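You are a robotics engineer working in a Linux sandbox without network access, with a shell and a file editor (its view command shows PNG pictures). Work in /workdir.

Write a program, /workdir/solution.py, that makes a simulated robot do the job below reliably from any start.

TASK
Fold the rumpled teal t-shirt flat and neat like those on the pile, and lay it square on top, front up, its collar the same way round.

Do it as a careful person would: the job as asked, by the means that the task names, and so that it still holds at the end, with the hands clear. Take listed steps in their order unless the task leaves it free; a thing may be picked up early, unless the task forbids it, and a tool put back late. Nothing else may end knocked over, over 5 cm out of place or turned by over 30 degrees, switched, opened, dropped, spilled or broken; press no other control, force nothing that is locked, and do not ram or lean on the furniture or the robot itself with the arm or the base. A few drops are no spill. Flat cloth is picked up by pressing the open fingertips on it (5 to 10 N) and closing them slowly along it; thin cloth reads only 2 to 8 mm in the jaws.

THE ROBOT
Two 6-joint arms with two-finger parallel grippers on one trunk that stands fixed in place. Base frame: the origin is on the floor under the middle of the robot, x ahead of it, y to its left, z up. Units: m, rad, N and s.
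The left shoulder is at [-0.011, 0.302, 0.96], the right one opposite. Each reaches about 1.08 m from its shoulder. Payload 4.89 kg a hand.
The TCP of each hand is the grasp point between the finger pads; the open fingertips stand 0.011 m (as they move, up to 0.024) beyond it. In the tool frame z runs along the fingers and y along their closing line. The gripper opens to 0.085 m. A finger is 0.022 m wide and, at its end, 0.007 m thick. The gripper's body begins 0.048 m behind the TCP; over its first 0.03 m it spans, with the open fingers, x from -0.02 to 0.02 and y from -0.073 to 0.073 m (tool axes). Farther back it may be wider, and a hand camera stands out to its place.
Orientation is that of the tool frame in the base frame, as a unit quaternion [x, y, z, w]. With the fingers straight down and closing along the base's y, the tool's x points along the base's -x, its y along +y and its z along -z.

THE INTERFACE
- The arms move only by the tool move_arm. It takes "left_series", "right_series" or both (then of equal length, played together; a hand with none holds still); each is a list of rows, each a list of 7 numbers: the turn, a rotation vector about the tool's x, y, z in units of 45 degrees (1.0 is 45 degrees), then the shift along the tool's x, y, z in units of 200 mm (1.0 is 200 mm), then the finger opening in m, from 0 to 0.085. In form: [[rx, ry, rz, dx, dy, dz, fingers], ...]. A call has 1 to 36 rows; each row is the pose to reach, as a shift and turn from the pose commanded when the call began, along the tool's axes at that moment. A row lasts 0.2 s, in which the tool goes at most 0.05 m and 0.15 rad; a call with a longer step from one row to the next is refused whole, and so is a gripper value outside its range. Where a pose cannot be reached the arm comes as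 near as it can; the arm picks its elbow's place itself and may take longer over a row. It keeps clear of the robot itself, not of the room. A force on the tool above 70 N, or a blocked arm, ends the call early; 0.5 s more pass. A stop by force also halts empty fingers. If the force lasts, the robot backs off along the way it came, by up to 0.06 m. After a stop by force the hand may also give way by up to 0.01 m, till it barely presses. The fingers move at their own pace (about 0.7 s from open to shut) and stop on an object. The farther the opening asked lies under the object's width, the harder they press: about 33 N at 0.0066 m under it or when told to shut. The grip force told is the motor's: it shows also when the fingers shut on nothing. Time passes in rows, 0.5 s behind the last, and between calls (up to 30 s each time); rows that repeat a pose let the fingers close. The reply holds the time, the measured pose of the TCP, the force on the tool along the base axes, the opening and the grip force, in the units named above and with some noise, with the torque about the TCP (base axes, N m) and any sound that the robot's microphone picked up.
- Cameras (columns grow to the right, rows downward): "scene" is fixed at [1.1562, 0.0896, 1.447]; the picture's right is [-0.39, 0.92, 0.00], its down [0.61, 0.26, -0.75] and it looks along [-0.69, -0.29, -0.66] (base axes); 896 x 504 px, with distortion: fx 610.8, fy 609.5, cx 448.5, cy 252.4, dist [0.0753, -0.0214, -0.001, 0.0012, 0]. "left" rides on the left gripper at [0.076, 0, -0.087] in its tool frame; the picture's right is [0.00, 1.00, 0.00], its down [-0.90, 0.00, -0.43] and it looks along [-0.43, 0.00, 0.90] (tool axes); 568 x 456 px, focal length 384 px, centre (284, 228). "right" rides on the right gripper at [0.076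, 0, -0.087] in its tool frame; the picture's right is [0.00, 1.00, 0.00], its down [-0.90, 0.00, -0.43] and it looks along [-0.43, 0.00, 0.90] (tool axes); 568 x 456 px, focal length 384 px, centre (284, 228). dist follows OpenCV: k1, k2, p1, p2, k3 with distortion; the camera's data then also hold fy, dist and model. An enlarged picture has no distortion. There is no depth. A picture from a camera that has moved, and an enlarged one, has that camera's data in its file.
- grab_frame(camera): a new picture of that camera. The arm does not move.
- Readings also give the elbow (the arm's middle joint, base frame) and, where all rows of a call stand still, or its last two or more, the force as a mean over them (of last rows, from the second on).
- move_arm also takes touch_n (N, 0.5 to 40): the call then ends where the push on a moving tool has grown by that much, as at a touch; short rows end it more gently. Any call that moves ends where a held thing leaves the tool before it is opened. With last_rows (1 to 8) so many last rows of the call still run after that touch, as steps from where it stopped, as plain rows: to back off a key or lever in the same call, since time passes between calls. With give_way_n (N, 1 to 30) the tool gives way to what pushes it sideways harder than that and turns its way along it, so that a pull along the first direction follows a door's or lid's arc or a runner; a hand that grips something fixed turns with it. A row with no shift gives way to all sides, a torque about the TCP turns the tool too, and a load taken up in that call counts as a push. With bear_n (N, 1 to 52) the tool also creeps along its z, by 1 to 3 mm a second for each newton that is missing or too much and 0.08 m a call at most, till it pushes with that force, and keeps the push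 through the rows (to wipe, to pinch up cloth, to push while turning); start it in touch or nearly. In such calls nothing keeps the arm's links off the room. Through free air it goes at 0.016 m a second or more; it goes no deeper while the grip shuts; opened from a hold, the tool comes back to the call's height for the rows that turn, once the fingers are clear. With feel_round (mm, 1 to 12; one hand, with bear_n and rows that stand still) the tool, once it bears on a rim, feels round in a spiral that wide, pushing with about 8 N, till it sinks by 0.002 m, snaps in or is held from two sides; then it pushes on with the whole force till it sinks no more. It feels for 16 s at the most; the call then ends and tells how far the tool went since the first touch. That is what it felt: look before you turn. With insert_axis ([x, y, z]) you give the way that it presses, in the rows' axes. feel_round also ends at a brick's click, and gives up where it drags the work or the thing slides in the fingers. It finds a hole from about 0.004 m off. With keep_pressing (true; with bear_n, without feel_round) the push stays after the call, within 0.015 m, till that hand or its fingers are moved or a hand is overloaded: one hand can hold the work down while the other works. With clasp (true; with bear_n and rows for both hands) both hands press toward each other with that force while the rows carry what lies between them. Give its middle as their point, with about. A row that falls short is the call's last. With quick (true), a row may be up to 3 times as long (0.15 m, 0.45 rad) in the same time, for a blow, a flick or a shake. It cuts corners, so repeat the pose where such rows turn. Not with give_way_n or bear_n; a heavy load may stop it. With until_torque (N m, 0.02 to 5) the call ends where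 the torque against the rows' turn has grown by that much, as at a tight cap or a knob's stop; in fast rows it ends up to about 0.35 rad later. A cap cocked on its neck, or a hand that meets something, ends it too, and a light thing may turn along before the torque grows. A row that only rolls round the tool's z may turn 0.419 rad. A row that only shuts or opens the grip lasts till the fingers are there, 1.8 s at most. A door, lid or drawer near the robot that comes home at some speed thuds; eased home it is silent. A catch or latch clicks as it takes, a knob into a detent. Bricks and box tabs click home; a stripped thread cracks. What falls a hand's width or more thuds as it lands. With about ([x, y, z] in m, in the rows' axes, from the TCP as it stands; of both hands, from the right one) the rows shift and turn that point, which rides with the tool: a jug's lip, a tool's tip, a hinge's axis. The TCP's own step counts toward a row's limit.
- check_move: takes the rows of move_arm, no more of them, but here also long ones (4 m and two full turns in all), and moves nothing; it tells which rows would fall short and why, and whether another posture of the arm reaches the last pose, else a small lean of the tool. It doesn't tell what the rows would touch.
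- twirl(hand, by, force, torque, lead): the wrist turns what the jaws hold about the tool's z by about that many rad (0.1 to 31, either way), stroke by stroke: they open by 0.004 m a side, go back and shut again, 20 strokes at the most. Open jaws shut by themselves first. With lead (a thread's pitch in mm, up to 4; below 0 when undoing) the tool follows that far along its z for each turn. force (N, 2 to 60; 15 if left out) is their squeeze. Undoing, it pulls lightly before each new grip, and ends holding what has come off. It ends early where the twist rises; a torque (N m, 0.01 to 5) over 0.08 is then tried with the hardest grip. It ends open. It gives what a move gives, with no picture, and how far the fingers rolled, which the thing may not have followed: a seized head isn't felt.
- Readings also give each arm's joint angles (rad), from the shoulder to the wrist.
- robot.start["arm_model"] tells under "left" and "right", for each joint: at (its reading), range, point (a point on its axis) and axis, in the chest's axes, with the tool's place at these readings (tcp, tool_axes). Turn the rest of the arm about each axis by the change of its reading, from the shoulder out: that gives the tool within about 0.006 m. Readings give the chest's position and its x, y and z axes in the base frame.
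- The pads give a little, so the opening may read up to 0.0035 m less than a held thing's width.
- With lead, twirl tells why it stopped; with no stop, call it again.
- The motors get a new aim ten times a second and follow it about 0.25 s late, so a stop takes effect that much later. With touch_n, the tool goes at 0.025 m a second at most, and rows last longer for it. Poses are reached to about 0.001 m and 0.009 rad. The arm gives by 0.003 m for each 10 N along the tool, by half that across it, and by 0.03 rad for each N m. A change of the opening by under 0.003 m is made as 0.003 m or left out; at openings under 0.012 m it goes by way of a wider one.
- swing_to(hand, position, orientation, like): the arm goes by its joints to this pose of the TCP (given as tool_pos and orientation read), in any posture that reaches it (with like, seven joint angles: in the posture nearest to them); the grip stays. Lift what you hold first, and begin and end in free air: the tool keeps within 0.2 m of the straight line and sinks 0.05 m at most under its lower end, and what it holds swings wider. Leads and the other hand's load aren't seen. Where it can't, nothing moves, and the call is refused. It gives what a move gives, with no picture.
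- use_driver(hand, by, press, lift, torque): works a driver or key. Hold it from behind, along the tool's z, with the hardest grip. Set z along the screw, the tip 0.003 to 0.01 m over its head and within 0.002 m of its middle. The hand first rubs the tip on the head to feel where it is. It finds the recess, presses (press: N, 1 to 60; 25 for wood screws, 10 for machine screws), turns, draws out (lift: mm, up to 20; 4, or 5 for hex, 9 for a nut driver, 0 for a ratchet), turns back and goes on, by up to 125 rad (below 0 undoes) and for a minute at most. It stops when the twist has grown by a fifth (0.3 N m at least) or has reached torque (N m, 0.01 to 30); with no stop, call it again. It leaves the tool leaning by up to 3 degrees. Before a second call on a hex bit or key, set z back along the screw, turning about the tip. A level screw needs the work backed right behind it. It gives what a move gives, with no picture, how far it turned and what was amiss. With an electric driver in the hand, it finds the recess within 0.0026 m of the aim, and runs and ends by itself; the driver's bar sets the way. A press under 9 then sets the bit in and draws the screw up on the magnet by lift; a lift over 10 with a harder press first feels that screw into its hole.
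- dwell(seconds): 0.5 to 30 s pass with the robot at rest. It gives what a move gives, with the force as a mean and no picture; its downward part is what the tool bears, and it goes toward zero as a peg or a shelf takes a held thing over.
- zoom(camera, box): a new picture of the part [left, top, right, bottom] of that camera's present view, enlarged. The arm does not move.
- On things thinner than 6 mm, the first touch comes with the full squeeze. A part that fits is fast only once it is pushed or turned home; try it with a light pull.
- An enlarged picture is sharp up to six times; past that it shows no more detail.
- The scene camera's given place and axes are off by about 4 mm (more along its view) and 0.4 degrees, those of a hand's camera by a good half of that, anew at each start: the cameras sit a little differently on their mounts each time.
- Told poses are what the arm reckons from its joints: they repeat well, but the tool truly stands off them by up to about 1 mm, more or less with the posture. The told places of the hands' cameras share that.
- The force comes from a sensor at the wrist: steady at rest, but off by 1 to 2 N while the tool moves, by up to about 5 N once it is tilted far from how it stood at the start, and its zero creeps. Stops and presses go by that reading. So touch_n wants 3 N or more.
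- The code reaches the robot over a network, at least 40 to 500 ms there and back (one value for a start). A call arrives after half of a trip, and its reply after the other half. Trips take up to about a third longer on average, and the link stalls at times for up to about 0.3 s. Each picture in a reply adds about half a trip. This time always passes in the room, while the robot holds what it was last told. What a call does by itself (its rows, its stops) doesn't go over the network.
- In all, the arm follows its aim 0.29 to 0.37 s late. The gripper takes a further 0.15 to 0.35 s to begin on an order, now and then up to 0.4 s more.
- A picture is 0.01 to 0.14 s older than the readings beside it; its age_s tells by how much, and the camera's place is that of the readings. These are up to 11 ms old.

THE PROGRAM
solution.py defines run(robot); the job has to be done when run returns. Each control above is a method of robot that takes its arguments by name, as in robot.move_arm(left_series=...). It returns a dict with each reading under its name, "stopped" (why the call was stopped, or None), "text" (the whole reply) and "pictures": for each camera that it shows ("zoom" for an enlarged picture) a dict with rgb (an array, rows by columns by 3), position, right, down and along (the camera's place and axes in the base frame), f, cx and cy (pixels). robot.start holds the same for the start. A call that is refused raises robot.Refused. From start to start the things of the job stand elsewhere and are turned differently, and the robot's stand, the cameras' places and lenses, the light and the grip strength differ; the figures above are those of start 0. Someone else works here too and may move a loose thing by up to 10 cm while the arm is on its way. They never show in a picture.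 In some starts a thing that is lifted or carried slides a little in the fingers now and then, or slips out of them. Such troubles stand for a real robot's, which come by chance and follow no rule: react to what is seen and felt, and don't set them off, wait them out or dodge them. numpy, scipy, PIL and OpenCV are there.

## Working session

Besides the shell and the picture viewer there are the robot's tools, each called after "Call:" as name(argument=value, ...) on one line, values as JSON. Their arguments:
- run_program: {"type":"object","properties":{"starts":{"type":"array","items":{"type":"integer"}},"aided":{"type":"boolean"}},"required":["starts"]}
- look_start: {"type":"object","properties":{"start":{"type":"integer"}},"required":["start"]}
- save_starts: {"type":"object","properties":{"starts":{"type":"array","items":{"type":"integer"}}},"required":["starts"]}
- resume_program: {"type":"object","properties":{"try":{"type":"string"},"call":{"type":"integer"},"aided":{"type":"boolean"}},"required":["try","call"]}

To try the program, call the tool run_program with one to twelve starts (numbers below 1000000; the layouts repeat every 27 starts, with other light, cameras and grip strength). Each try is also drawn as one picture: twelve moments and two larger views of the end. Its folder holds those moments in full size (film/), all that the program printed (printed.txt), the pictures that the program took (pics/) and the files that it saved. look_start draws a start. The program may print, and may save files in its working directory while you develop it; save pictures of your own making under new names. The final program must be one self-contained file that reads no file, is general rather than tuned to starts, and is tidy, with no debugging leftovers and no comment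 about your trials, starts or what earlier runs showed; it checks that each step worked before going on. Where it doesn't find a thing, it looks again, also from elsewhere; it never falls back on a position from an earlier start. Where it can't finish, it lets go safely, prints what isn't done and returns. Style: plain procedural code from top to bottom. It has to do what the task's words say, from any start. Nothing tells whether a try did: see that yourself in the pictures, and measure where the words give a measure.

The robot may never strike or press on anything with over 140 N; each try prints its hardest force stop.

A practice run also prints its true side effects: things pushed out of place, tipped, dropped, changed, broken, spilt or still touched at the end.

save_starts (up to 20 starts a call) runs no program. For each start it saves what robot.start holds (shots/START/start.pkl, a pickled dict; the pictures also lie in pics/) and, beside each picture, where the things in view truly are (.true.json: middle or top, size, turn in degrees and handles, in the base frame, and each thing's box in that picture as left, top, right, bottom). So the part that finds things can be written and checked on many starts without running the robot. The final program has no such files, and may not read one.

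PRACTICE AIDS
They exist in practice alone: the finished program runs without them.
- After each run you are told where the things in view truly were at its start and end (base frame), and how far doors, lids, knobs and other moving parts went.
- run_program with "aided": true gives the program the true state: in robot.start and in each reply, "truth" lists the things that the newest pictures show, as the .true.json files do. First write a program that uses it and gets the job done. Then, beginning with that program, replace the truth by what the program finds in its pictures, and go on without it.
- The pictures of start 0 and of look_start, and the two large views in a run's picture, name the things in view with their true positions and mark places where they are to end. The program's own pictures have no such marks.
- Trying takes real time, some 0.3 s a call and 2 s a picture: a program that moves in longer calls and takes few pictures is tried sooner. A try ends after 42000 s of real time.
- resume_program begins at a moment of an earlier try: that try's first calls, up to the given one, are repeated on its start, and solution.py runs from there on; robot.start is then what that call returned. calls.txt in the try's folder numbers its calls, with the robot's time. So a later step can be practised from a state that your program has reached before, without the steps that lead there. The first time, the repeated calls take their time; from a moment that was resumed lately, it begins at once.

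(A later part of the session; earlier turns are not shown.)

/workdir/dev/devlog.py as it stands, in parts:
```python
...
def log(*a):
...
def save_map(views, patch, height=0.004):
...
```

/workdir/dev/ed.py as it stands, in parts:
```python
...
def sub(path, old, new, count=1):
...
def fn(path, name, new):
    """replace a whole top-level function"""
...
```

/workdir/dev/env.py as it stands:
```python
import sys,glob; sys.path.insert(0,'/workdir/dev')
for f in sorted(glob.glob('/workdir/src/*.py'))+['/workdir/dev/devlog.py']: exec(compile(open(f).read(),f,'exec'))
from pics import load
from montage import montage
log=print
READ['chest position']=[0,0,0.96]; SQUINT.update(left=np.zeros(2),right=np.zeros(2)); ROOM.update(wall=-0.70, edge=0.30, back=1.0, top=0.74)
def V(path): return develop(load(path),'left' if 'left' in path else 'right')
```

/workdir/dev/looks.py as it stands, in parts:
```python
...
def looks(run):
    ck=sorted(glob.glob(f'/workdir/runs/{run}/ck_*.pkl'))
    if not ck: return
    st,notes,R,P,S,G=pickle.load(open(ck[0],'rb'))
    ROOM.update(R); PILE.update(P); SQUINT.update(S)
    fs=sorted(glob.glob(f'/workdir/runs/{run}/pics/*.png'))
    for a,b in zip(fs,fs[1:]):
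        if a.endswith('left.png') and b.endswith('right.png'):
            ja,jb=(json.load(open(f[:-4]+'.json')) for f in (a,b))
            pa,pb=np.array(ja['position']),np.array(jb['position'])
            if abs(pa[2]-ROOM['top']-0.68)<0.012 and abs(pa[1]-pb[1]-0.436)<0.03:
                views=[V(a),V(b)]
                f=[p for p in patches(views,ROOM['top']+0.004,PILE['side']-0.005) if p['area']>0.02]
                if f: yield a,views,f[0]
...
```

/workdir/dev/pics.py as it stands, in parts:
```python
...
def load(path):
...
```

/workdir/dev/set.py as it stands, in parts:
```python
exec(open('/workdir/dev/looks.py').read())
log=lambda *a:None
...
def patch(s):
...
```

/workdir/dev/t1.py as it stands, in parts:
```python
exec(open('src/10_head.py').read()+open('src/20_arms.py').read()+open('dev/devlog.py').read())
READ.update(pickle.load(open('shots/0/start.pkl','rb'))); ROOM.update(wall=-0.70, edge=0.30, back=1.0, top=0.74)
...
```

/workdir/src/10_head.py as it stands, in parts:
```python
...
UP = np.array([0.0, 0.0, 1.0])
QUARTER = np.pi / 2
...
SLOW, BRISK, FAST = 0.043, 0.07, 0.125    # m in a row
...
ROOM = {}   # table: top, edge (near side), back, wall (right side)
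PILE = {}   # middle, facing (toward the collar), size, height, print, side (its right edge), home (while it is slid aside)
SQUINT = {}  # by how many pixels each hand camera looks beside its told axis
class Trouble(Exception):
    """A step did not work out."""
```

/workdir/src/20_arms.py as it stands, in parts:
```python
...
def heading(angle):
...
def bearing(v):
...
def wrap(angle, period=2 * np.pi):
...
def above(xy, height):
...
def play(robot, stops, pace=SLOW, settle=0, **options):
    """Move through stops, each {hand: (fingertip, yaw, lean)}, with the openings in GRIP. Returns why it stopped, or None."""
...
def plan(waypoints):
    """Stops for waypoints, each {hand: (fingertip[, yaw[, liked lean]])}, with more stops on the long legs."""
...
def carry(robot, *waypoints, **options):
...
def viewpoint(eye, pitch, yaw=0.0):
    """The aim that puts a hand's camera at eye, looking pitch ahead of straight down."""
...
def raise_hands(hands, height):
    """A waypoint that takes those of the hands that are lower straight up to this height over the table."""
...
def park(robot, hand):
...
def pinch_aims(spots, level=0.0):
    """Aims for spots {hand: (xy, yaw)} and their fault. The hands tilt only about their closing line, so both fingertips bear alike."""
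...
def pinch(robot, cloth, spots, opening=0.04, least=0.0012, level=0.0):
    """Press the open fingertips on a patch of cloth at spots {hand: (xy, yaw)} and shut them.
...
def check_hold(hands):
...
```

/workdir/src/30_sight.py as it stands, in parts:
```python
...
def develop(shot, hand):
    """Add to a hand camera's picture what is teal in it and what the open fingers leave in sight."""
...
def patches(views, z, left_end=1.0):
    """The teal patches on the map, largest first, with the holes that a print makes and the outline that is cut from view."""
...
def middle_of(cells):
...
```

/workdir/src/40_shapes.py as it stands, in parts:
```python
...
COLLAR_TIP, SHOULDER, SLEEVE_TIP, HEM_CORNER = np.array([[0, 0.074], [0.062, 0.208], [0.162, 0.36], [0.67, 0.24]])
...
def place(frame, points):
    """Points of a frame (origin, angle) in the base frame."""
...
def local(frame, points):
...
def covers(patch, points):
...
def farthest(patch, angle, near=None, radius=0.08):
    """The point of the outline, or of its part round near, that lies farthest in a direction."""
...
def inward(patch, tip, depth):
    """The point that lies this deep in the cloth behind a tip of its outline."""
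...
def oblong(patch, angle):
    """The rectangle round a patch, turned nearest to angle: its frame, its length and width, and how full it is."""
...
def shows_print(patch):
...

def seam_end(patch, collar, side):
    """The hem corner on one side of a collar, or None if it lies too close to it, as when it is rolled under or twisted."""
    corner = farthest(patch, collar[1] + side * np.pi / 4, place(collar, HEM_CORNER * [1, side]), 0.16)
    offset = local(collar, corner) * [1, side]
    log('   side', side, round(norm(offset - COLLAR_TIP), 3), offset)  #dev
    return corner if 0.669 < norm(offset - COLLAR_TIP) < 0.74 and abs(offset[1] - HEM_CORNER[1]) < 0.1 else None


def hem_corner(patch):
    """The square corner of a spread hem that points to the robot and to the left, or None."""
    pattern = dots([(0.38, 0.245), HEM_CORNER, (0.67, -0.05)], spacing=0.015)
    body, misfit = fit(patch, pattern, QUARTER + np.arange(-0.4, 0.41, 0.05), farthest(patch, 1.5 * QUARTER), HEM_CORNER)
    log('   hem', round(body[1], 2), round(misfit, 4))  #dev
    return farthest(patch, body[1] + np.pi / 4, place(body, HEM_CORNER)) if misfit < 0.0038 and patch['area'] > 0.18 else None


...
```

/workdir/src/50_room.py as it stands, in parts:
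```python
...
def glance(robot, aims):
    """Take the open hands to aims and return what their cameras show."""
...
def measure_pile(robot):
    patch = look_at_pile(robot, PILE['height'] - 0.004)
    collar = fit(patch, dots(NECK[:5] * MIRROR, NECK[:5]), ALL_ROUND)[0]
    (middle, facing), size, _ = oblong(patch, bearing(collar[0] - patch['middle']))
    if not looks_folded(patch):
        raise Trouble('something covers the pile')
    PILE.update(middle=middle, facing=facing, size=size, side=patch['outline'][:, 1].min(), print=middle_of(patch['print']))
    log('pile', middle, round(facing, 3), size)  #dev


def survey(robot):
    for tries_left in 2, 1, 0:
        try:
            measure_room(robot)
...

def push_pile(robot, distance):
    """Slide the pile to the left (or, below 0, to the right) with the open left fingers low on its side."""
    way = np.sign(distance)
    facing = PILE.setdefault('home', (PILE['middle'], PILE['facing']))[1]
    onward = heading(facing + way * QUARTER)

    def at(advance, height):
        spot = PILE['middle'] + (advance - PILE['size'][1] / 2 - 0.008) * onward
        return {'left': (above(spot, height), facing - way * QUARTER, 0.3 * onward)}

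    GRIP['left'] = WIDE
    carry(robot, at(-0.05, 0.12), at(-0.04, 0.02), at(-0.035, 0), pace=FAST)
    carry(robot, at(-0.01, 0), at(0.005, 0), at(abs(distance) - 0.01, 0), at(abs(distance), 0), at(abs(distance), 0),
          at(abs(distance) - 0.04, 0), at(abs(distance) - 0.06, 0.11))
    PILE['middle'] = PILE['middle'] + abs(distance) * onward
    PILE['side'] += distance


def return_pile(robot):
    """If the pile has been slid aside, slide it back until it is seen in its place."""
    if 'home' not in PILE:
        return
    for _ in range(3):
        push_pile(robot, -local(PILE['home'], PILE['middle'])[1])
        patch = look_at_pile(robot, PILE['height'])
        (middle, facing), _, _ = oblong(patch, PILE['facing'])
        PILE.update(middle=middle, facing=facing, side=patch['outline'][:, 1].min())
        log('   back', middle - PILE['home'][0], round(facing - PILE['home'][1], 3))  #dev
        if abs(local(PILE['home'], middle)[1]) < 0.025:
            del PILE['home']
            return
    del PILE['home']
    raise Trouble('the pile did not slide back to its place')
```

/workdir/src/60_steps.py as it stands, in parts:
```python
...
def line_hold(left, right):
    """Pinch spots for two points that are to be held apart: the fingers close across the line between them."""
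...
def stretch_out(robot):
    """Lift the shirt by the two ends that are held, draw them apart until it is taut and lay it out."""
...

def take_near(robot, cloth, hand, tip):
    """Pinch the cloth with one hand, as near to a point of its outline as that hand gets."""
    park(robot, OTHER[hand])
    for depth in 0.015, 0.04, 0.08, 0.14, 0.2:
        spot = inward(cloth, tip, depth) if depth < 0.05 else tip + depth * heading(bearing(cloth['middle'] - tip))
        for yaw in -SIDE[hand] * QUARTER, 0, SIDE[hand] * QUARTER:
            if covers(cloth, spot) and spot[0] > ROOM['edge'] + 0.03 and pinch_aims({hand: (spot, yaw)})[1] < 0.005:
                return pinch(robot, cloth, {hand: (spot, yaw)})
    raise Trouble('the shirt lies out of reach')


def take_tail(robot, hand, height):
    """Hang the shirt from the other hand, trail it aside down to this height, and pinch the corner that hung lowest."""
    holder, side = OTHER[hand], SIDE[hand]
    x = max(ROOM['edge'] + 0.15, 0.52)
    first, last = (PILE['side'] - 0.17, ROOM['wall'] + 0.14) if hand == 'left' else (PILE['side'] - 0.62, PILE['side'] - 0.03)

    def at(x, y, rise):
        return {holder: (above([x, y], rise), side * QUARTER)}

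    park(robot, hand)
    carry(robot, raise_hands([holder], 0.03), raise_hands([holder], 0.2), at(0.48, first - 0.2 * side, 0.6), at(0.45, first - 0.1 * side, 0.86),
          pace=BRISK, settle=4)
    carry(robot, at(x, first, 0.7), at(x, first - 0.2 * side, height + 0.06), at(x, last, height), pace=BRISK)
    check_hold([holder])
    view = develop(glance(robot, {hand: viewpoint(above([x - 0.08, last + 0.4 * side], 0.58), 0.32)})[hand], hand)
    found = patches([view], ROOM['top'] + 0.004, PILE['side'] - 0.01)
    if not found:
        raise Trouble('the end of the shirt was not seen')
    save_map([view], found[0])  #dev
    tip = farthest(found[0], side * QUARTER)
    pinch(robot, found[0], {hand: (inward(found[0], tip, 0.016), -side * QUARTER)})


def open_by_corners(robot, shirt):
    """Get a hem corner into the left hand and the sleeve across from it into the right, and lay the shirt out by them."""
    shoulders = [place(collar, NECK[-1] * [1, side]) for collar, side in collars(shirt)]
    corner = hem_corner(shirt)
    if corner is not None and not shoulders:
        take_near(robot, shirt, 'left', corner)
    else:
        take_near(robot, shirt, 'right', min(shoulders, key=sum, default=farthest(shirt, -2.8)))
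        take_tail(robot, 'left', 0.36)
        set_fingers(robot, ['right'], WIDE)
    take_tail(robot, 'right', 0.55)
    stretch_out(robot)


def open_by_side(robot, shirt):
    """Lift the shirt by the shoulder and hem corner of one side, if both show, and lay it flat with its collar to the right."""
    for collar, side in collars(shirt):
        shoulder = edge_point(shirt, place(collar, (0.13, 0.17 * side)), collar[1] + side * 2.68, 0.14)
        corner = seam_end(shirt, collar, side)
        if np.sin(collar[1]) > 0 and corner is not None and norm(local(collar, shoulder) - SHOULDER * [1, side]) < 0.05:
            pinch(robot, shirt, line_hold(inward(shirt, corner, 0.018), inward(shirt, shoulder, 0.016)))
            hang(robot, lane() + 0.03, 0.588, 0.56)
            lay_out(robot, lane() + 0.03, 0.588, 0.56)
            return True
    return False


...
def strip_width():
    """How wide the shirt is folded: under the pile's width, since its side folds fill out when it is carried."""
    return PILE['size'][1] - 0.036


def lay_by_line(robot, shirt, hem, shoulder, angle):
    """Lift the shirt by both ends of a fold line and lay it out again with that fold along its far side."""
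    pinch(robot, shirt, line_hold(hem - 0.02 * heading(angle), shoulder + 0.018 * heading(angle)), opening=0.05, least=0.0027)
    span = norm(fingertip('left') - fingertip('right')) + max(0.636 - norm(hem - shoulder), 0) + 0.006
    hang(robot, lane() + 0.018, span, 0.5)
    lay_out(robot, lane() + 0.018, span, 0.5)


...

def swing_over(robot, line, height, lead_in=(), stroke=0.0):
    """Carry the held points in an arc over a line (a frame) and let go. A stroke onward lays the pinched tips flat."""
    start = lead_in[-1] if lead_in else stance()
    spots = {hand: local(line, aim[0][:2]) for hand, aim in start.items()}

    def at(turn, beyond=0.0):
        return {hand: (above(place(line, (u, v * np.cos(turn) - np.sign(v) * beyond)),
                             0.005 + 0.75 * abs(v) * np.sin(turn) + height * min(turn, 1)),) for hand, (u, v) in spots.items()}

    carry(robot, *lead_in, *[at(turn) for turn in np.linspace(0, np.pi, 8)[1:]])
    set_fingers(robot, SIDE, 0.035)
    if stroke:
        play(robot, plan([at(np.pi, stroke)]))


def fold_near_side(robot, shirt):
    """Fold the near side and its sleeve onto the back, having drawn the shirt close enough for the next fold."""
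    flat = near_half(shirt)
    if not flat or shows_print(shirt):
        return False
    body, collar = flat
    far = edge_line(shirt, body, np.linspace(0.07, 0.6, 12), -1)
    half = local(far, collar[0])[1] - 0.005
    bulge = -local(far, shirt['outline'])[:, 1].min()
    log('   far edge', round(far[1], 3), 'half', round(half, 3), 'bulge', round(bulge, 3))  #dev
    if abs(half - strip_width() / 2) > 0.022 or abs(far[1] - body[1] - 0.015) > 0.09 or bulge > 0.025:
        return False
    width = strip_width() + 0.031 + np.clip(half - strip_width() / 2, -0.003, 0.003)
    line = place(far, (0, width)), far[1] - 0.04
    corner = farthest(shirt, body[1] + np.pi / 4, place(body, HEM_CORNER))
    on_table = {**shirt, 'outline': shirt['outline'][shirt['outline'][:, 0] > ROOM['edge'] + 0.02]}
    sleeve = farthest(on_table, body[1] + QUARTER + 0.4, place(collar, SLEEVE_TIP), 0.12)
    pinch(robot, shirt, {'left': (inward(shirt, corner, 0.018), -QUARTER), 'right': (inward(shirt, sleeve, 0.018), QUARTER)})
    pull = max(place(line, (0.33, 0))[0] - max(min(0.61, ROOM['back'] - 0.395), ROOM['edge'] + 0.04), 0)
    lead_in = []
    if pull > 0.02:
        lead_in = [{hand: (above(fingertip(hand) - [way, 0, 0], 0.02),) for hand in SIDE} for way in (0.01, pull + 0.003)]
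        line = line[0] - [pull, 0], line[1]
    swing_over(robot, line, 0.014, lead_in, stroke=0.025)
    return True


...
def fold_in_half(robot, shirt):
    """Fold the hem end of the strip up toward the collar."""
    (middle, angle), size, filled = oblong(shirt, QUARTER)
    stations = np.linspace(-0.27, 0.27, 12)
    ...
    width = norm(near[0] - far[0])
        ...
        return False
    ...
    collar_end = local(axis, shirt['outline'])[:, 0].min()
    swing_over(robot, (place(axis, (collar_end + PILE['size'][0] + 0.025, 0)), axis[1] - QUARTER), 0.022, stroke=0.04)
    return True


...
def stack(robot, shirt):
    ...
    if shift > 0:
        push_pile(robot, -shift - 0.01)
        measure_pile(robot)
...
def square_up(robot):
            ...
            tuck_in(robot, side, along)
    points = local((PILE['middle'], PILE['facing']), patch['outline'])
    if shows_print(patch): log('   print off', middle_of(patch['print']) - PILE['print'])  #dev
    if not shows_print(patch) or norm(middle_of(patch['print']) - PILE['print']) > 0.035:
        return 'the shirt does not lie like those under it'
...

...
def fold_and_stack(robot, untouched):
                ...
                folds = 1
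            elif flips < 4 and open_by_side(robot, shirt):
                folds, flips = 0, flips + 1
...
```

```bash
cd /workdir && for r in 038 039; do for d in runs/${r}_start*; do echo "$d $(grep -m1 ' room ' $d/log.txt | sed 's/.*edge.: //')"; grep -E "\] pile|strip|packet|shift|stacked|back \[|print off" $d/log.txt | head -12 | sed 's/^\[[^]]*\]//; s/0\././g; s/  */ /g' | cut -c1-170; done; done
```

```text
runs/038_start11 0.398} 0.0383
 pile [.611 .437] .017 [.353 .277]
 strip [ .736 -.146] 1.563 [.679 .254] .9 width .236 taper -.042
 packet [ .735 -.301] 1.539 [.345 .251] .89
 pile [.612 .437] .009 [.354 .278]
 shift .04
 pile [.615 .384] .038 [.352 .277]
 stacked [.369 .303] .8656256767901492 (array([-.184, .187]), [[-133, -132, -136, -138, -143, -144], [135, 137, 145, 151, 155, 157]])
 stacked [.37 .297] .8727396348385799 (array([-.183, .187]), [[-133, -132, -136, -139, -143, -144], [134, 137, 143, 148, 149, 151]])
 stacked [.372 .295] .8748780308760447 (array([-.183, .187]), [[-133, -132, -136, -138, -143, -144], [134, 137, 143, 145, 147, 148]])
 stacked [.37 .295] .8756850607255895 (array([-.183, .187]), [[-133, -132, -136, -138, -143, -144], [134, 137, 143, 145, 147, 148]])
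 print off [.011 .004]
 back [ .011 -.003] .014
runs/038_start12 0.196} 0.0377
 pile [.412 .486] .009 [.354 .276]
 strip [ .614 -.117] 1.574 [.684 .252] .9 width .235 taper -.022
 packet [ .616 -.268] 1.571 [.362 .258] .91
 pile [.411 .486] .014 [.353 .278]
 shift .36
 pile [.415 .125] .0 [.356 .288]
 stacked [.378 .296] .8897647647647646 (array([-.181, .195]), [[-139, -139, -141, -147, -147, -155], [139, 139, 137, 139, 139, 139]])
 stacked [.378 .288] .9085097001763668 (array([-.181, .195]), [[-139, -139, -141, -145, -147, -145], [139, 137, 137, 139, 139, 139]])
 print off [.018 .009]
 back [ .005 -.003] -.014
runs/038_start15 0.294} 0.0388
 pile [.512 .437] .015 [.357 .28 ]
 strip [ .717 -.15 ] 1.571 [.682 .26 ] .9 width .242 taper -.044
 packet [ .713 -.305] 1.552 [.352 .261] .88
 pile [.511 .437] .016 [.357 .28 ]
 shift .0
 stacked [.38 .314] .8379818974187058 (array([-.196, .181]), [[-133, -140, -147, -151, -154, -155], [135, 144, 150, 159, 159, 138]])
 stacked [.38 .298] .8631225715294948 (array([-.194, .183]), [[-133, -140, -145, -149, -149, -144], [135, 144, 148, 145, 145, 136]])
 stacked [.383 .297] .8593788910258049 (array([-.196, .183]), [[-133, -138, -147, -149, -147, -144], [135, 144, 148, 145, 145, 136]])
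 stacked [.38 .294] .8707589703217259 (array([-.194, .181]), [[-135, -138, -143, -147, -145, -144], [135, 144, 148, 145, 145, 136]])
 print off [-.008 -.015]
runs/038_start16 0.344} 0.0383
 pile [.56 .436] .024 [.355 .277]
 strip [ .744 -.146] 1.571 [.682 .258] .9 width .241 taper -.033
 packet [ .742 -.304] 1.556 [.352 .258] .89
 pile [.56 .436] .022 [.355 .277]
 shift .0
 stacked [.368 .308] .8593661773009595 (array([-.186, .181]), [[-133, -133, -138, -141, -148, -148], [135, 136, 143, 155, 159, 152]])
 stacked [.369 .292] .877370589242599 (array([-.186, .181]), [[-133, -135, -140, -140, -141, -140], [133, 134, 139, 140, 149, 149]])
 stacked [.368 .283] .9000003189777692 (array([-.185, .181]), [[-133, -135, -138, -139, -141, -140], [135, 134, 139, 140, 139, 140]])
 print off [ .009 -.006]
runs/038_start17 0.394} 0.0385
 pile [.61 .487] .016 [.352 .277]
 strip [ .735 -.122] 1.571 [.682 .26 ] .9 width .242 taper -.052
 packet [ .734 -.281] 1.555 [.346 .258] .9
 pile [.61 .488] .012 [.353 .278]
 shift .08
 pile [.614 .398] .038 [.353 .277]
 stacked [.361 .311] .8533298082876027 (array([-.18 , .184]), [[-133, -132, -136, -137, -139, -142], [135, 136, 146, 158, 165, 165]])
 stacked [.364 .298] .8688378500988684 (array([-.18 , .186]), [[-133, -134, -136, -138, -139, -142], [135, 135, 142, 151, 153, 153]])
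 stacked [.364 .295] .8741662202637807 (array([-.18 , .186]), [[-133, -132, -136, -138, -139, -142], [135, 136, 142, 149, 149, 151]])
 stacked [.364 .292] .8767105332561858 (array([-.18 , .186]), [[-133, -132, -136, -138, -139, -142], [135, 136, 142, 147, 147, 149]])
 print off [.006 .002]
 back [ .01 -. ] .023
runs/038_start19 0.246} 0.0386
 pile [.46 .438] .018 [.356 .28 ]
 strip [ .671 -.146] 1.571 [.682 .252] .9 width .236 taper -.018
 packet [ .67 -.304] 1.548 [.357 .248] .91
 pile [.461 .437] .016 [.357 .28 ]
 shift .28
 pile [.467 .154] .042 [.357 .29 ]
 stacked [.373 .292] .8914074816062274 (array([-.186, .186]), [[-140, -139, -137, -140, -140, -144], [140, 139, 137, 140, 145, 146]])
 print off [.007 .008]
 back [ .003 -.003] -.003
runs/038_start20 0.346} 0.0384
 pile [.559 .487] .024 [.353 .279]
 strip [ .744 -.121] 1.571 [.684 .262] .89 width .24 taper -.03
 packet [ .742 -.283] 1.549 [.347 .26 ] .88
 pile [.56 .487] .021 [.352 .278]
 shift .04
 pile [.566 .44 ] .055 [.356 .279]
 stacked [.362 .311] .8489710602906051 (array([-.191, .171]), [[-134, -132, -132, -134, -143, -145], [135, 142, 150, 157, 164, 161]])
 stacked [.362 .301] .8685461248882097 (array([-.191, .171]), [[-134, -134, -132, -136, -143, -145], [134, 142, 148, 151, 154, 154]])
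 stacked [.361 .301] .8661665852542965 (array([-.19 , .171]), [[-134, -134, -132, -134, -143, -146], [134, 140, 146, 149, 152, 152]])
 stacked [.362 .301] .8686941862255549 (array([-.191, .169]), [[-134, -133, -133, -134, -143, -146], [134, 140, 147, 149, 151, 152]])
 print off [-.008 .003]
 back [-.001 . ] .021
runs/038_start24 0.196} 0.0389
 pile [.411 .487] .016 [.353 .277]
 strip [ .622 -.121] 1.571 [.684 .25 ] .9 width .234 taper -.035
 packet [ .625 -.276] 1.571 [.354 .26 ] .91
 pile [.411 .487] .016 [.353 .277]
 shift .36
 pile [.415 .124] .015 [.355 .286]
 stacked [.368 .303] .8712699327163264 (array([-.188, .185]), [[-138, -137, -138, -143, -149, -148], [138, 141, 144, 147, 151, 151]])
 print off [. .003]
 back [-.007 .006] -.057
runs/038_start25 0.294} 0.0383
 pile [.511 .437] .016 [.357 .281]
 strip [ .71 -.146] 1.56 [.688 .26 ] .9 width .246 taper -.036
 packet [ .706 -.304] 1.548 [.357 .263] .89
 pile [.511 .437] .015 [.355 .28 ]
 shift .04
 pile [.515 .388] .038 [.356 .281]
 stacked [.382 .32 ] .8354548429319377 (array([-.187, .193]), [[-135, -134, -140, -148, -152, -152], [138, 144, 151, 167, 168, 151]])
 stacked [.382 .304] .8537648112427673 (array([-.187, .193]), [[-134, -134, -138, -144, -144, -144], [138, 141, 141, 156, 158, 147]])
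 stacked [.382 .3 ] .8610645724258295 (array([-.187, .193]), [[-134, -134, -138, -144, -145, -144], [138, 141, 141, 152, 154, 145]])
 stacked [.382 .296] .8699057035092812 (array([-.187, .193]), [[-134, -133, -138, -144, -146, -144], [138, 140, 140, 144, 148, 147]])
 print off [ .011 -.007]
 back [.01 .001] -.015
runs/038_start26 0.298} 0.0388
 pile [.511 .437] .015 [.35 .276]
 strip [ .722 -.148] 1.551 [.682 .25 ] .9 width .233 taper -.041
 packet [ .719 -.31 ] 1.555 [.344 .253] .9
 pile [.512 .437] .008 [.35 .274]
 shift .08
 pile [.515 .347] .027 [.349 .275]
 stacked [.361 .3 ] .8691653925722883 (array([-.177, .186]), [[-132, -132, -131, -136, -141, -143], [133, 137, 144, 145, 151, 154]])
 stacked [.361 .294] .8800196818060649 (array([-.176, .186]), [[-132, -132, -131, -136, -141, -143], [133, 137, 144, 145, 145, 148]])
 stacked [.363 .289] .8805989985130068 (array([-.176, .186]), [[-133, -132, -132, -136, -141, -143], [133, 137, 142, 143, 142, 144]])
 print off [.008 . ]
 back [.011 .001] -.008
runs/038_start5 0.598} 0.0385
 pile [.808 .488] .009 [.354 .28 ]
 strip [ .773 -.117] 1.517 [.676 .249] .9 width .232 taper -.046
 packet [ .763 -.276] 1.51 [.348 .25 ] .89
 pile [.807 .487] .016 [.353 .28 ]
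 shift .36
 pile [.813 .13 ] .021 [.353 .296]
 stacked [.373 .298] .8862389235462296 (array([-.183, .189]), [[-143, -142, -142, -143, -146, -146], [145, 143, 141, 146, 151, 148]])
 print off [.008 .002]
 back [.01 .004] -.016
runs/038_start7 0.196} 0.0378
 pile [.411 .487] .023 [.353 .278]
runs/039_start31 0.396} 0.038
 pile [.61 .486] .015 [.356 .279]
 strip [ .734 -.117] 1.581 [.678 .264] .88 width .241 taper -.07
 packet [ .736 -.269] 1.587 [.357 .263] .9
 pile [.609 .486] .015 [.354 .279]
 shift .08
 pile [.616 .397] .041 [.356 .28 ]
 stacked [.369 .303] .8785648033122978 (array([-.193, .177]), [[-137, -143, -149, -149, -149, -149], [136, 136, 142, 147, 151, 152]])
 stacked [.368 .291] .8930520724873168 (array([-.194, .177]), [[-137, -143, -143, -141, -141, -144], [136, 136, 140, 142, 142, 143]])
 print off [-.002 -.002]
 back [ .001 -.006] .03
runs/039_start34 0.196} 0.0392
 pile [.413 .488] .017 [.357 .279]
 strip [ .601 -.114] 1.571 [.678 .26 ] .87 width .237 taper -.047
 packet [ .605 -.261] 1.55 [.36 .259] .89
 pile [.412 .487] .015 [.356 .281]
 shift .36
 pile [.416 .126] .024 [.358 .292]
 stacked [.38 .302] .8747413547311573 (array([-.183, .195]), [[-141, -140, -139, -141, -140, -146], [141, 141, 142, 149, 152, 153]])
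 print off [.016 .006]
 back [.005 .003] -.015
runs/039_start35 0.592} 0.0388
 pile [.808 .487] .017 [.351 .277]
 strip [ .759 -.124] 1.571 [.682 .252] .89 width .233 taper -.039
 packet [ .758 -.283] 1.571 [.344 .254] .88
 pile [.808 .487] .017 [.351 .277]
 shift .36
 pile [.817 .128] .033 [.351 .295]
 stacked [.357 .299] .8836857356786388 (array([-.187, .169]), [[-142, -141, -141, -144, -149, -149], [143, 140, 139, 147, 148, 145]])
 print off [-.002 -.002]
 back [-.008 .002] -.004
runs/039_start36 0.292} 0.038
 pile [.51 .486] .023 [.355 .28 ]
 strip [ .714 -.125] 1.571 [.68 .262] .9 width .244 taper -.035
 packet [ .708 -.276] 1.579 [.357 .264] .89
 pile [.51 .487] .016 [.355 .28 ]
 shift .0
 stacked [.375 .299] .8764052524141074 (array([-.188, .187]), [[-135, -136, -139, -141, -142, -143], [135, 133, 139, 148, 154, 154]])
 stacked [.377 .292] .8854938021583495 (array([-.189, .187]), [[-135, -134, -139, -140, -142, -143], [135, 133, 137, 146, 146, 145]])
 print off [ .009 -. ]
runs/039_start37 0.496} 0.0378
 pile [.709 .437] .017 [.353 .277]
 strip [ .735 -.143] 1.571 [.684 .256] .88 width .236 taper -.057
 packet [ .733 -.3 ] 1.549 [.35 .251] .89
 pile [.709 .437] .018 [.353 .277]
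 shift .16
 pile [.718 .268] .038 [.354 .278]
 stacked [.364 .314] .843820316220138 (array([-.183, .18 ]), [[-134, -133, -137, -147, -155, -156], [134, 137, 145, 148, 154, 156]])
 stacked [.364 .3 ] .8704934289334212 (array([-.183, .18 ]), [[-134, -133, -137, -143, -147, -150], [134, 135, 143, 146, 147, 148]])
 stacked [.364 .295] .8743835212245641 (array([-.183, .18 ]), [[-134, -132, -137, -143, -145, -148], [136, 135, 141, 144, 144, 145]])
 stacked [.364 .292] .8828761768860065 (array([-.183, .18 ]), [[-134, -133, -137, -143, -144, -144], [134, 135, 141, 143, 145, 145]])
 print off [.002 . ]
 back [ .008 -.003] .021
runs/039_start39 0.194} 0.0385
 pile [.412 .486] .015 [.36 .283]
 strip [ .633 -.123] 1.584 [.683 .264] .93 width .252 taper -.011
 packet [ .64 -.274] 1.598 [.369 .273] .91
 pile [.412 .487] .008 [.358 .282]
 shift .32
 pile [.413 .164] .03 [.362 .288]
 stacked [.395 .33 ] .8409860558491855 (array([-.202, .199]), [[-139, -140, -149, -153, -156, -156], [144, 153, 163, 167, 170, 173]])
 stacked [.395 .319] .8485384027305708 (array([-.202, .199]), [[-139, -140, -143, -144, -152, -146], [144, 153, 159, 162, 160, 159]])
 stacked [.394 .316] .8515650077133163 (array([-.202, .199]), [[-140, -142, -143, -144, -152, -148], [142, 151, 156, 155, 154, 161]])
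 stacked [.395 .316] .8476820139445737 (array([-.203, .199]), [[-139, -140, -143, -144, -152, -144], [144, 152, 156, 155, 154, 165]])
 print off [.002 .018]
 back [ . -.003] .044
runs/039_start45 0.596} 0.0385
 pile [.807 .486] .024 [.352 .278]
 strip [ .766 -.119] 1.571 [.68 .254] .9 width .236 taper -.042
 packet [ .765 -.274] 1.571 [.346 .252] .9
 pile [.806 .487] .019 [.351 .278]
 shift .32
 pile [.816 .159] .04 [.352 .28 ]
 stacked [.357 .303] .8554238072247989 (array([-.18 , .176]), [[-135, -134, -141, -149, -155, -155], [135, 134, 132, 138, 144, 146]])
 stacked [.357 .298] .8630942877442034 (array([-.18 , .176]), [[-135, -134, -139, -147, -149, -149], [135, 134, 132, 138, 144, 146]])
 stacked [.358 .294] .8684322235273014 (array([-.18 , .176]), [[-135, -133, -139, -145, -145, -145], [135, 134, 131, 138, 144, 147]])
 print off [ .007 -.006]
 back [ .007 -.002] -.006
runs/039_start49 0.594} 0.0386
 pile [.807 .487] .015 [.354 .281]
 strip [ .763 -.126] 1.563 [.682 .26 ] .92 width .249 taper -.011
 packet [ .766 -.285] 1.549 [.352 .261] .9
 pile [.807 .486] .009 [.354 .28 ]
 shift .32
 pile [.81 .172] .012 [.355 .298]
 stacked [.358 .31 ] .8843214993692559 (array([-.185, .173]), [[-144, -142, -150, -154, -155, -155], [144, 144, 145, 152, 154, 149]])
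 print off [.001 .002]
 back [-.004 .001] -.024
runs/039_start50 0.598} 0.0386
 pile [.809 .487] .016 [.353 .28 ]
 strip [ .771 -.12 ] 1.571 [.686 .256] .91 width .243 taper -.024
 packet [ .77 -.284] 1.534 [.344 .261] .9
 pile [.809 .488] .016 [.353 .279]
 shift .32
 pile [.817 .166] .056 [.353 .289]
 stacked [.357 .31 ] .8625429790343984 (array([-.183, .172]), [[-140, -139, -138, -140, -147, -153], [140, 143, 147, 150, 154, 155]])
 stacked [.358 .305] .866720644903547 (array([-.19 , .171]), [[-135, -132, -129, -127, -131, -135], [143, 152, 158, 161, 164, 168]])
 stacked [.357 .303] .8732098551900118 (array([-.19 , .172]), [[-135, -133, -129, -127, -131, -135], [143, 152, 157, 159, 161, 167]])
 stacked [.36 .3 ] .8757283173072791 (array([-.19 , .172]), [[-135, -133, -130, -127, -131, -135], [143, 151, 157, 158, 160, 163]])
 print off [-.007 .02 ]
 back [ . -.002] .022
runs/039_start51 0.196} 0.0389
 pile [.41 .485] .024 [.354 .278]
 strip [ .624 -.115] 1.558 [.67 .254] .89 width .233 taper -.04
 packet [ .621 -.265] 1.542 [.357 .253] .9
 pile [.41 .485] .015 [.352 .277]
 shift .36
 pile [.418 .117] .033 [.354 .277]
 stacked [.37 .287] .9050266914089518 (array([-.179, .192]), [[-134, -134, -141, -147, -149, -148], [133, 133, 129, 132, 134, 135]])
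 stacked [.371 .283] .9130481053623928 (array([-.179, .192]), [[-134, -135, -141, -146, -145, -146], [133, 133, 129, 132, 134, 134]])
 print off [ .032 -.037]
 back [ .013 -.007] -.015
runs/039_start56 0.444} 0.0391
 pile [.661 .485] .016 [.355 .28 ]
 strip [ .736 -.121] 1.556 [.686 .262] .91 width .248 taper -.026
 packet [ .729 -.275] 1.549 [.356 .262] .89
 pile [.66 .486] .015 [.355 .279]
 shift .12
 pile [.668 .357] .029 [.355 .279]
 stacked [.372 .326] .8488356751764629 (array([-.18 , .192]), [[-136, -147, -157, -166, -172, -172], [133, 133, 140, 150, 152, 152]])
 stacked [.372 .304] .8854343520090545 (array([-.179, .194]), [[-138, -147, -155, -158, -159, -156], [133, 132, 138, 141, 141, 141]])
 stacked [.374 .299] .8889459246885015 (array([-.178, .194]), [[-136, -145, -153, -156, -154, -155], [133, 132, 138, 141, 141, 141]])
 stacked [.372 .296] .8965121885073974 (array([-.179, .192]), [[-136, -143, -151, -152, -148, -153], [135, 133, 139, 141, 141, 141]])
 print off [ .015 -.018]
 back [ .016 -.007] -.015
runs/039_start61 0.196} 0.037
 pile [.411 .487] .016 [.358 .281]
```

```bash
cd /workdir && cat > /tmp/t.py <<'EOF'
exec(open('/workdir/dev/looks.py').read())
runs=sorted(r.split('/')[-1] for r in glob.glob('/workdir/runs/03[5-9]_*') if os.path.isdir(r))
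seen={}; 
for r in runs: seen[r.split('start')[1]]=r
out=[]
for run in seen.values():
    ck=sorted(glob.glob(f'/workdir/runs/{run}/ck_*.pkl'))
    if not ck: continue
    st,notes,R,P,S,G=pickle.load(open(ck[0],'rb')); ROOM.update(R); PILE.update(P); SQUINT.update(S)
    for f in sorted(glob.glob(f'/workdir/runs/{run}/pics/0[12]*left.png')):
        j=json.load(open(f[:-4]+'.json'))
        if abs(j['position'][2]-ROOM['top']-0.58)<0.008 and abs(j['position'][1]-PILE['middle'][1])<0.04: break
    else: continue
    v=V(f); rgb=v['rgb']; ex=rgb[...,1]-rgb[...,0]; sm=rgb[...,1]+rgb[...,0]; t0=v['teal'].copy()
    ring=(cv2.dilate(t0.astype(np.uint8),np.ones((31,31)))>0)&~t0&v['clear']
    ratio=ex/(sm+1); rt,rb=np.median(ratio[t0]),np.median(ratio[ring]); et,eb=np.median(ex[t0]),np.median(ex[ring])
    row=[]
    for t in t0,(ratio>rb+0.4*(rt-rb))&(ex>8),(ratio>rb+0.5*(rt-rb))&(ex>8),(ex>(et+eb)/2),(ex>0.5*et)&t0,(ex>0.4*et)&(ratio>0.4*rt):
        v['teal']=t&v['clear']
        p=min([p for p in patches([v],ROOM['top']+0.034) if p['area']>0.04],key=lambda p:norm(p['middle']-PILE['middle']))
        row+=list(oblong(p,0)[1])
    out.append(row); print(run,np.round([rt,rb,et,eb],2),np.rint(np.array(row)*1000).astype(int))
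out=np.array(out); print(out.mean(0)); print(out.std(0)*1000)
EOF
python3 /tmp/t.py
```

```text
035_start0 [ 0.34 -0.01 81.87 -4.12] [351 278 353 281 351 279 353 281 351 278 353 281]
035_start10 [ 0.35 -0.   84.41 -1.68] [351 277 352 278 351 277 352 277 351 277 352 278]
035_start2 [ 0.37  0.01 77.35  3.78] [352 278 354 279 352 278 352 279 352 278 354 279]
035_start4 [ 0.35 -0.01 75.52 -3.31] [349 276 349 276 349 276 350 276 349 276 349 276]
038_start7 [  0.29  -0.06  70.58 -24.97] [353 276 355 280 354 278 356 280 353 276 354 278]
035_start9 [  0.33  -0.03  70.81 -11.21] [358 281 360 282 360 282 360 282 358 281 360 282]
037_start1 [ 0.35 -0.   93.75 -0.05] [349 278 352 280 352 278 352 279 349 278 352 280]
038_start12 [ 0.37  0.01 80.62  4.88] [354 276 353 279 354 276 353 279 354 276 354 279]
036_start13 [ 0.35 -0.   86.17 -1.88] [353 278 355 281 353 279 355 279 353 278 355 279]
037_start14 [ 0.37  0.01 84.26  4.95] [353 277 354 279 353 277 354 279 353 277 354 279]
036_start18 [ 0.34 -0.01 88.1  -4.47] [347 276 352 278 349 277 351 278 347 276 351 278]
038_start19 [ 0.34 -0.01 78.99 -3.63] [356 280 358 282 356 281 356 281 356 280 356 282]
036_start21 [ 0.35 -0.01 79.71 -3.22] [350 278 351 280 350 279 351 279 350 278 350 279]
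036_start22 [ 0.36 -0.   73.64 -0.73] [350 278 353 281 350 278 351 281 350 278 353 281]
038_start24 [ 0.35 -0.   89.9  -0.1 ] [353 278 354 278 354 278 354 278 353 278 354 278]
036_start3 [  0.33  -0.03  73.07 -11.34] [352 276 352 278 352 277 352 279 352 276 352 278]
036_start6 [ 0.37  0.01 87.47  6.04] [352 278 352 279 352 278 352 279 352 278 352 279]
038_start11 [  0.32  -0.03  65.99 -12.54] [353 277 354 280 354 278 354 278 353 277 354 278]
038_start15 [ 0.36  0.01 82.51  2.32] [357 280 357 281 357 281 357 281 357 280 357 281]
038_start16 [ 0.35 -0.   83.96 -2.02] [355 277 355 280 355 277 355 278 355 277 355 280]
038_start17 [ 0.35 -0.02 65.29 -5.34] [352 277 356 280 355 279 355 279 352 277 356 278]
038_start20 [ 0.33 -0.02 81.45 -8.74] [353 279 357 280 355 279 357 279 353 279 355 279]
038_start25 [ 0.36  0.   81.51  0.77] [357 281 357 281 357 281 357 281 357 281 357 281]
038_start26 [ 0.35 -0.01 75.6  -3.9 ] [352 276 352 278 352 277 352 278 352 276 352 278]
038_start5 [ 0.4   0.02 52.8   5.81] [354 280 354 280 351 280 353 280 354 280 354 280]
039_start31 [ 0.35 -0.01 75.46 -4.62] [356 279 356 280 356 279 356 280 356 279 356 280]
039_start34 [ 0.36  0.   78.96  1.63] [358 280 359 281 358 280 359 281 358 280 359 281]
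039_start35 [ 0.31 -0.   93.24 -0.43] [351 278 355 280 351 278 355 279 351 278 355 280]
039_start36 [ 0.36  0.   73.4   1.45] [355 280 356 281 355 280 356 280 355 280 357 281]
039_start37 [ 0.36  0.   77.22  1.8 ] [353 277 353 279 353 278 354 278 353 277 353 279]
039_start39 [ 0.4   0.05 87.83 17.42] [360 283 360 283 361 282 358 282 360 283 360 283]
039_start45 [ 0.34 -0.01 78.86 -4.42] [352 279 353 281 353 279 354 281 352 279 353 281]
039_start49 [ 0.33 -0.01 81.34 -3.87] [354 281 354 282 354 281 355 282 354 281 354 282]
039_start50 [ 0.37  0.01 78.5   4.  ] [353 280 354 280 353 280 354 280 353 280 354 280]
039_start51 [  0.33  -0.03  71.25 -10.49] [354 279 357 280 355 279 357 280 354 279 357 279]
039_start56 [ 0.37  0.01 88.46  6.07] [356 280 358 281 356 280 356 280 356 280 358 281]
039_start61 [ 0.35  0.   90.31  1.6 ] [356 278 357 280 356 278 356 279 356 278 356 280]
[0.353 0.278 0.355 0.28  0.354 0.279 0.354 0.28  0.353 0.278 0.354 0.28 ]
[2.734 1.678 2.518 1.35  2.678 1.535 2.433 1.394 2.734 1.678 2.514 1.515]
```

```bash
cd /workdir && cat > /tmp/t.py <<'EOF'
import glob,re,numpy as np
R={}
for f in sorted(glob.glob('/workdir/runs/03[6-9]_*/log.txt')):
    t=open(f).read()
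    try:
        seen=float(re.search(r'pile top ([\d.]+)',t)[1]); m=re.search(r"room \{'top': ([\d.]+).*\} ([\d.]+)",t); p=re.search(r'\] pile \[.*?\] \S+ \[(\S+)\s+(\S+?)\s*\]',t)
        R[f.split('start')[1]]=(seen-float(m[1])-float(m[2]),float(p[1]),float(p[2]))
    except Exception as e: print(f,e)
R=np.array(list(R.values())); print(np.corrcoef(R.T).round(2)); print(R.mean(0),R.std(0))
for k in 1,2:
    c=np.polyfit(R[:,0],R[:,k],1); print(c,(R[:,k]-np.polyval(c,R[:,0])).std())
EOF
python3 /tmp/t.py
```

```text
[[1.   0.27 0.22]
 [0.27 1.   0.74]
 [0.22 0.74 1.  ]]
[-0.00917259  0.3535      0.27834375] [0.0064363  0.0027157  0.00183046]
[0.11489428 0.35455388] 0.0026130725807630268
[0.06272648 0.27891911] 0.0017853825378236648
```

```bash
cd /workdir && for s in 039_start50 039_start35 039_start37 039_start31 039_start36 038_start26 039_start34 038_start12; do echo $s; awk '/ strip /{f=1} f&&/move|pinch/{print} / packet /{if(f)exit}' runs/$s/log.txt | sed 's/^\[[^]]*\]//; s/0\././g; s/  */ /g; s/off\[[^]]*\][0-9]*//g; s/ g[0-9.]*//g' | cut -c1-200 | sed -n '4,6p'; done
```

```text
039_start50
 move 21 l [ .671 -.372 .767] ln[ .2 -.29]  F[.4, -1.2, .4] w.0031 r [ .869 -.371 .768] ln[. .]  F[-.4, .9, .6] w.0037 
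 move 1 l [ .671 -.372 .767] ln[ .2 -.29]  F[.2, -.6, .2] w.0353 r [ .869 -.37 .767] ln[. .]  F[.6, .4, .4] w.0357 
 move 2 l [ .671 -.411 .767] ln[ .25 -.44]  F[.3, .2, .5] w.0353 r [ .869 -.41 .767] ln[-. -.1]  F[-.1, .4, -.1] w.0357 
039_start35
 move 22 l [ .67 -.377 .768] ln[ .27 -.25]  F[1.8, -1.2, -1.5] w.0041 r [ .849 -.379 .767] ln[. .]  F[-.5, .2, -.2] w.0044 
 move 1 l [ .67 -.376 .769] ln[ .27 -.25]  F[1.6, -1.5, -1.8] w.0352 r [ .849 -.379 .768] ln[ . -.]  F[-.2, .2, -.1] w.0352 
 move 2 l [ .67 -.416 .768] ln[ .29 -.43]  F[2.1, -.8, -3.6] w.0352 r [ .847 -.419 .768] ln[ . -.11]  F[-.4, .7, .2] w.0352 
039_start37
 move 23 l [ .649 -.395 .767] ln[ .25 -.28]  F[-.4, -.2, .5] w.0031 r [ .827 -.391 .766] ln[-. -.]  F[-.3, .0, -.1] w.0036 
 move 1 l [ .648 -.395 .768] ln[ .25 -.28]  F[-.3, -1.1, .4] w.0347 r [ .827 -.391 .766] ln[-. -.]  F[-.6, -.3, .3] w.0347 
 move 2 l [ .648 -.434 .768] ln[ .27 -.46]  F[-.6, .6, .8] w.0353 r [ .826 -.431 .766] ln[-. .]  F[-.3, .1, -.5] w.0347 
039_start31
 move 21 l [ .648 -.352 .768] ln[ .24 -.12]  F[1.5, -.1, -.5] w.0032 r [ .828 -.36 .766] ln[-. .]  F[-.6, .3, .2] w.0032 
 move 1 l [ .648 -.352 .767] ln[ .24 -.12]  F[1.0, .2, -1.5] w.0352 r [ .828 -.36 .766] ln[-. .]  F[.1, -.2, -.4] w.0352 
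 move 2 l [ .648 -.392 .767] ln[ .26 -.27]  F[-.3, -.1, -1.7] w.0352 r [ .828 -.401 .766] ln[-.01 -.05]  F[-.1, .5, -.3] w.0352 
039_start36
 move 21 l [ .616 -.364 .766] ln[ .19 -.1 ]  F[-1.0, .2, 1.5] w.0052 r [ .811 -.367 .768] ln[. .]  F[-.4, 1.2, -.3] w.0048 
 move 1 l [ .616 -.364 .766] ln[ .19 -.1 ]  F[-.8, .1, .1] w.0352 r [ .811 -.366 .768] ln[. .]  F[-.9, 1.0, -.4] w.0348 
 move 2 l [ .615 -.404 .766] ln[ .22 -.24]  F[-.2, .4, -.8] w.0352 r [ .812 -.407 .767] ln[ . -.06]  F[-.9, .2, -.6] w.0348 
038_start26
 move 21 l [ .628 -.392 .766] ln[ .22 -.22]  F[-1.2, .6, 1.2] w.0048 r [ .81 -.394 .766] ln[. .]  F[.0, -.3, .2] w.0039 
 move 1 l [ .628 -.391 .766] ln[ .22 -.22]  F[-.5, .5, .1] w.0347 r [ .81 -.393 .766] ln[. .]  F[.2, -.9, .6] w.0353 
 move 2 l [ .627 -.431 .766] ln[ .22 -.4 ]  F[-1.7, .9, .6] w.0347 r [ .809 -.433 .766] ln[. .]  F[-.4, -.1, -.2] w.0353 
039_start34
 pinch [ .704 .196 -.021 -.021] .0
 move 1 r [.704 .202 .749] ln[-.01 .01]  F[-.4, .3, -.5] w.05 
 move 3 q r [.702 .199 .744] ln[-.01 .01]  F[-1.3, .2, 1.1] w.05 
038_start12
 move 21 l [ .516 -.357 .767] ln[ .19 -. ]  F[-.2, .7, 1.1] w.0055 r [ .707 -.357 .766] ln[-.01 . ]  F[.1, .5, .7] w.0048 
 move 1 l [ .516 -.357 .767] ln[ .19 -. ]  F[-.7, .2, .1] w.0347 r [ .707 -.357 .765] ln[-.01 . ]  F[.4, .6, .0] w.0345 
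 move 1 l [ .516 -.397 .768] ln[ .08 -.06]  F[-.4, .5, .5] w.0347 r [ .706 -.396 .765] ln[-.13 -.03]  F[1.1, .4, .6] w.0347 
```

```bash
cd /workdir && cat dev/ed.py && cat > /tmp/e.py <<'EOF'
exec(open('dev/ed.py').read())
fn('40_shapes.py','seam_end','''def seam_end(patch, collar, side, least=0.669):
    """The hem corner on one side of a collar, or None if it lies too close to it, as when it is rolled under or twisted."""
    corner = farthest(patch, collar[1] + side * np.pi / 4, place(collar, HEM_CORNER * [1, side]), 0.16)
    offset = local(collar, corner) * [1, side]
    log('   side', side, round(norm(offset - COLLAR_TIP), 3), offset)  #dev
    return corner if least < norm(offset - COLLAR_TIP) < 0.74 and abs(offset[1] - HEM_CORNER[1]) < 0.1 else None
''')
fn('40_shapes.py','hem_corner','''def sleeve_tip(patch):
    """The corner nearest to the robot that has short edges on both sides, as the tip of a sleeve has."""
    corners = cv2.approxPolyDP(patch['outline'].astype(np.float32), 0.008, True)[:, 0]
    before, after = corners - np.roll(corners, 1, 0), np.roll(corners, -1, 0) - corners
    blunt = wrap(bearing(after) - bearing(before)) < 0.6
    broad = np.maximum(norm(before, axis=1), norm(after, axis=1)) > 0.2
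    return corners[np.argmin(corners[:, 0] + blunt + 0.3 * broad)]
''')
fn('60_steps.py','take_near','''def take_near(robot, cloth, tip):
    """Pinch the cloth with the right hand, as near to a point of its outline as that hand gets."""
    for depth in 0.015, 0.04, 0.08, 0.14, 0.2:
        spot = inward(cloth, tip, depth) if depth < 0.05 else tip + depth * heading(bearing(cloth['middle'] - tip))
        for yaw in QUARTER, 0, -QUARTER:
            if covers(cloth, spot) and spot[0] > ROOM['edge'] + 0.03 and pinch_aims({'right': (spot, yaw)})[1] < 0.005:
                return pinch(robot, cloth, {'right': (spot, yaw)})
    raise Trouble('the shirt lies out of reach')
''')
fn('60_steps.py','take_tail','''def take_tail(robot):
    """Hang the shirt from the right hand, trail it aside and pinch the corner that hung lowest with the left."""
    x, first, last = max(ROOM['edge'] + 0.15, 0.52), PILE['side'] - 0.17, ROOM['wall'] + 0.14

    def at(x, y, height):
        return {'right': (above([x, y], height), QUARTER)}

    carry(robot, raise_hands(['right'], 0.03), raise_hands(['right'], 0.2), at(0.48, first - 0.2, 0.6), at(0.45, first - 0.1, 0.86),
          pace=BRISK, settle=4)
    carry(robot, at(x, first, 0.7), at(x, first - 0.2, 0.42), at(x, last, 0.36), pace=BRISK)
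    check_hold(['right'])
    view = develop(glance(robot, {'left': viewpoint(above([x - 0.08, last + 0.4], 0.58), 0.32)})['left'], 'left')
    found = patches([view], ROOM['top'] + 0.004, PILE['side'] - 0.01)
    if not found:
        raise Trouble('the end of the shirt was not seen')
    save_map([view], found[0])  #dev
    pinch(robot, found[0], {'left': (inward(found[0], farthest(found[0], QUARTER), 0.016), -QUARTER)})
''')
fn('60_steps.py','open_by_corners','''def open_by_corners(robot, shirt):
    """Get a sleeve into the right hand and the hem corner across from it into the left, and lay the shirt out by them."""
    park(robot, 'left')
    take_near(robot, shirt, sleeve_tip(shirt))
    take_tail(robot)
    stretch_out(robot)
''')
sub('60_steps.py','def open_by_side(robot, shirt):','def open_by_side(robot, shirt, least):',1)
sub('60_steps.py','corner = seam_end(shirt, collar, side)','corner = seam_end(shirt, collar, side, least)',1)
sub('60_steps.py','elif flips < 4 and open_by_side(robot, shirt):','elif flips < 3 and open_by_side(robot, shirt, 0.669 if flips or folds else 0.64):',1)
sub('60_steps.py',"line_hold(hem - 0.02 * heading(angle), shoulder + 0.018 * heading(angle)), opening=0.05, least=0.0027)","line_hold(hem - 0.026 * heading(angle), shoulder + 0.018 * heading(angle)), opening=0.05, least=0.003)",1)
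sub('60_steps.py',"return PILE['size'][1] - 0.036","return PILE['size'][1] - 0.041",1)
sub('60_steps.py','''    if stroke:
        play(robot, plan([at(np.pi, stroke)]))
''','''    onward = -np.sign(spots['left'][1]) * heading(line[1] + QUARTER)
    play(robot, [{hand: (tip + 0.022 * max(lean @ onward, 0) * UP, yaw, lean) for hand, (tip, yaw, lean) in stop.items()}
                 for stop in plan([at(np.pi), at(np.pi, stroke)])])
''',1)
sub('60_steps.py','def swing_over(robot, line, height, lead_in=(), stroke=0.0):','def swing_over(robot, line, height, stroke, lead_in=()):',1)
sub('60_steps.py','swing_over(robot, line, 0.014, lead_in, stroke=0.025)','swing_over(robot, line, 0.014, 0.025, lead_in)',1)
sub('60_steps.py','''    swing_over(robot, (place(axis, (collar_end + PILE['size'][0] + 0.025, 0)), axis[1] - QUARTER), 0.022, stroke=0.04)''',
'''    length = (PILE['size'][0] + size[0] / 2) / 2
    swing_over(robot, (place(axis, (collar_end + length + 0.023, 0)), axis[1] - QUARTER), 0.022, 0.04)''',1)
sub('50_room.py','def push_pile(robot, distance):','def push_pile(robot, distance, tilt):',1)
sub('50_room.py','facing - way * QUARTER, 0.3 * onward)}','facing - way * QUARTER, tilt * onward)}',1)
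sub('50_room.py',"push_pile(robot, -local(PILE['home'], PILE['middle'])[1])","push_pile(robot, -local(PILE['home'], PILE['middle'])[1], 0.3)",1)
sub('60_steps.py',"push_pile(robot, -shift - 0.01)","push_pile(robot, -shift - 0.01, 0.05)",1)
sub('50_room.py','''    PILE.update(middle=middle, facing=facing, size=size, side=patch['outline'][:, 1].min(), print=middle_of(patch['print']))
    log('pile', middle, round(facing, 3), size)  #dev''','''    log('pile', middle, round(facing, 3), size)  #dev
    mark = middle_of(patch['print'])
    if 'size' not in PILE:
        PILE.update(size=size, print=local((middle, facing), mark))
    PILE.update(middle=mark - place((0, facing), PILE['print']), facing=facing, side=patch['outline'][:, 1].min())
    log('   top shirt', PILE['middle'] - middle)  #dev''',1)
sub('60_steps.py','''    points = local((PILE['middle'], PILE['facing']), patch['outline'])
    if shows_print(patch): log('   print off', middle_of(patch['print']) - PILE['print'])  #dev
    if not shows_print(patch) or norm(middle_of(patch['print']) - PILE['print']) > 0.035:''','''    frame = PILE['middle'], PILE['facing']
    points = local(frame, patch['outline'])
    if shows_print(patch): log('   print off', local(frame, middle_of(patch['print'])) - PILE['print'])  #dev
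    if not shows_print(patch) or norm(local(frame, middle_of(patch['print'])) - PILE['print']) > 0.035:''',1)
sub('10_head.py',"print, side","print (its place on the top shirt), side",1)
EOF
python3 /tmp/e.py && dev/build.sh && python3 dev/fake.py 038_start19 | tail -5
```

```text
import re
def sub(path, old, new, count=1):
    p='/workdir/src/'+path if not path.startswith(('/','dev')) else path; s=open(p).read()
    assert s.count(old)>=1, ('missing', old[:60]); assert count==0 or s.count(old)==count, ('count', s.count(old), old[:60])
    open(p,'w').write(s.replace(old,new))
def fn(path, name, new):
    """replace a whole top-level function"""
    p='/workdir/src/'+path; s=open(p).read()
    m=re.search(r'^def %s\(.*?(?=\n\n\n|\Z)'%name, s, re.S|re.M); assert m, name
    end=m.end()
    if not new.strip(): end+=3
    open(p,'w').write(s[:m.start()]+new.strip('\n')+(s[end:] if end<len(s) else '\n'))
Not done: the shirt is not folded on the pile: the shirt would not lie flat and folded.
done 9
```

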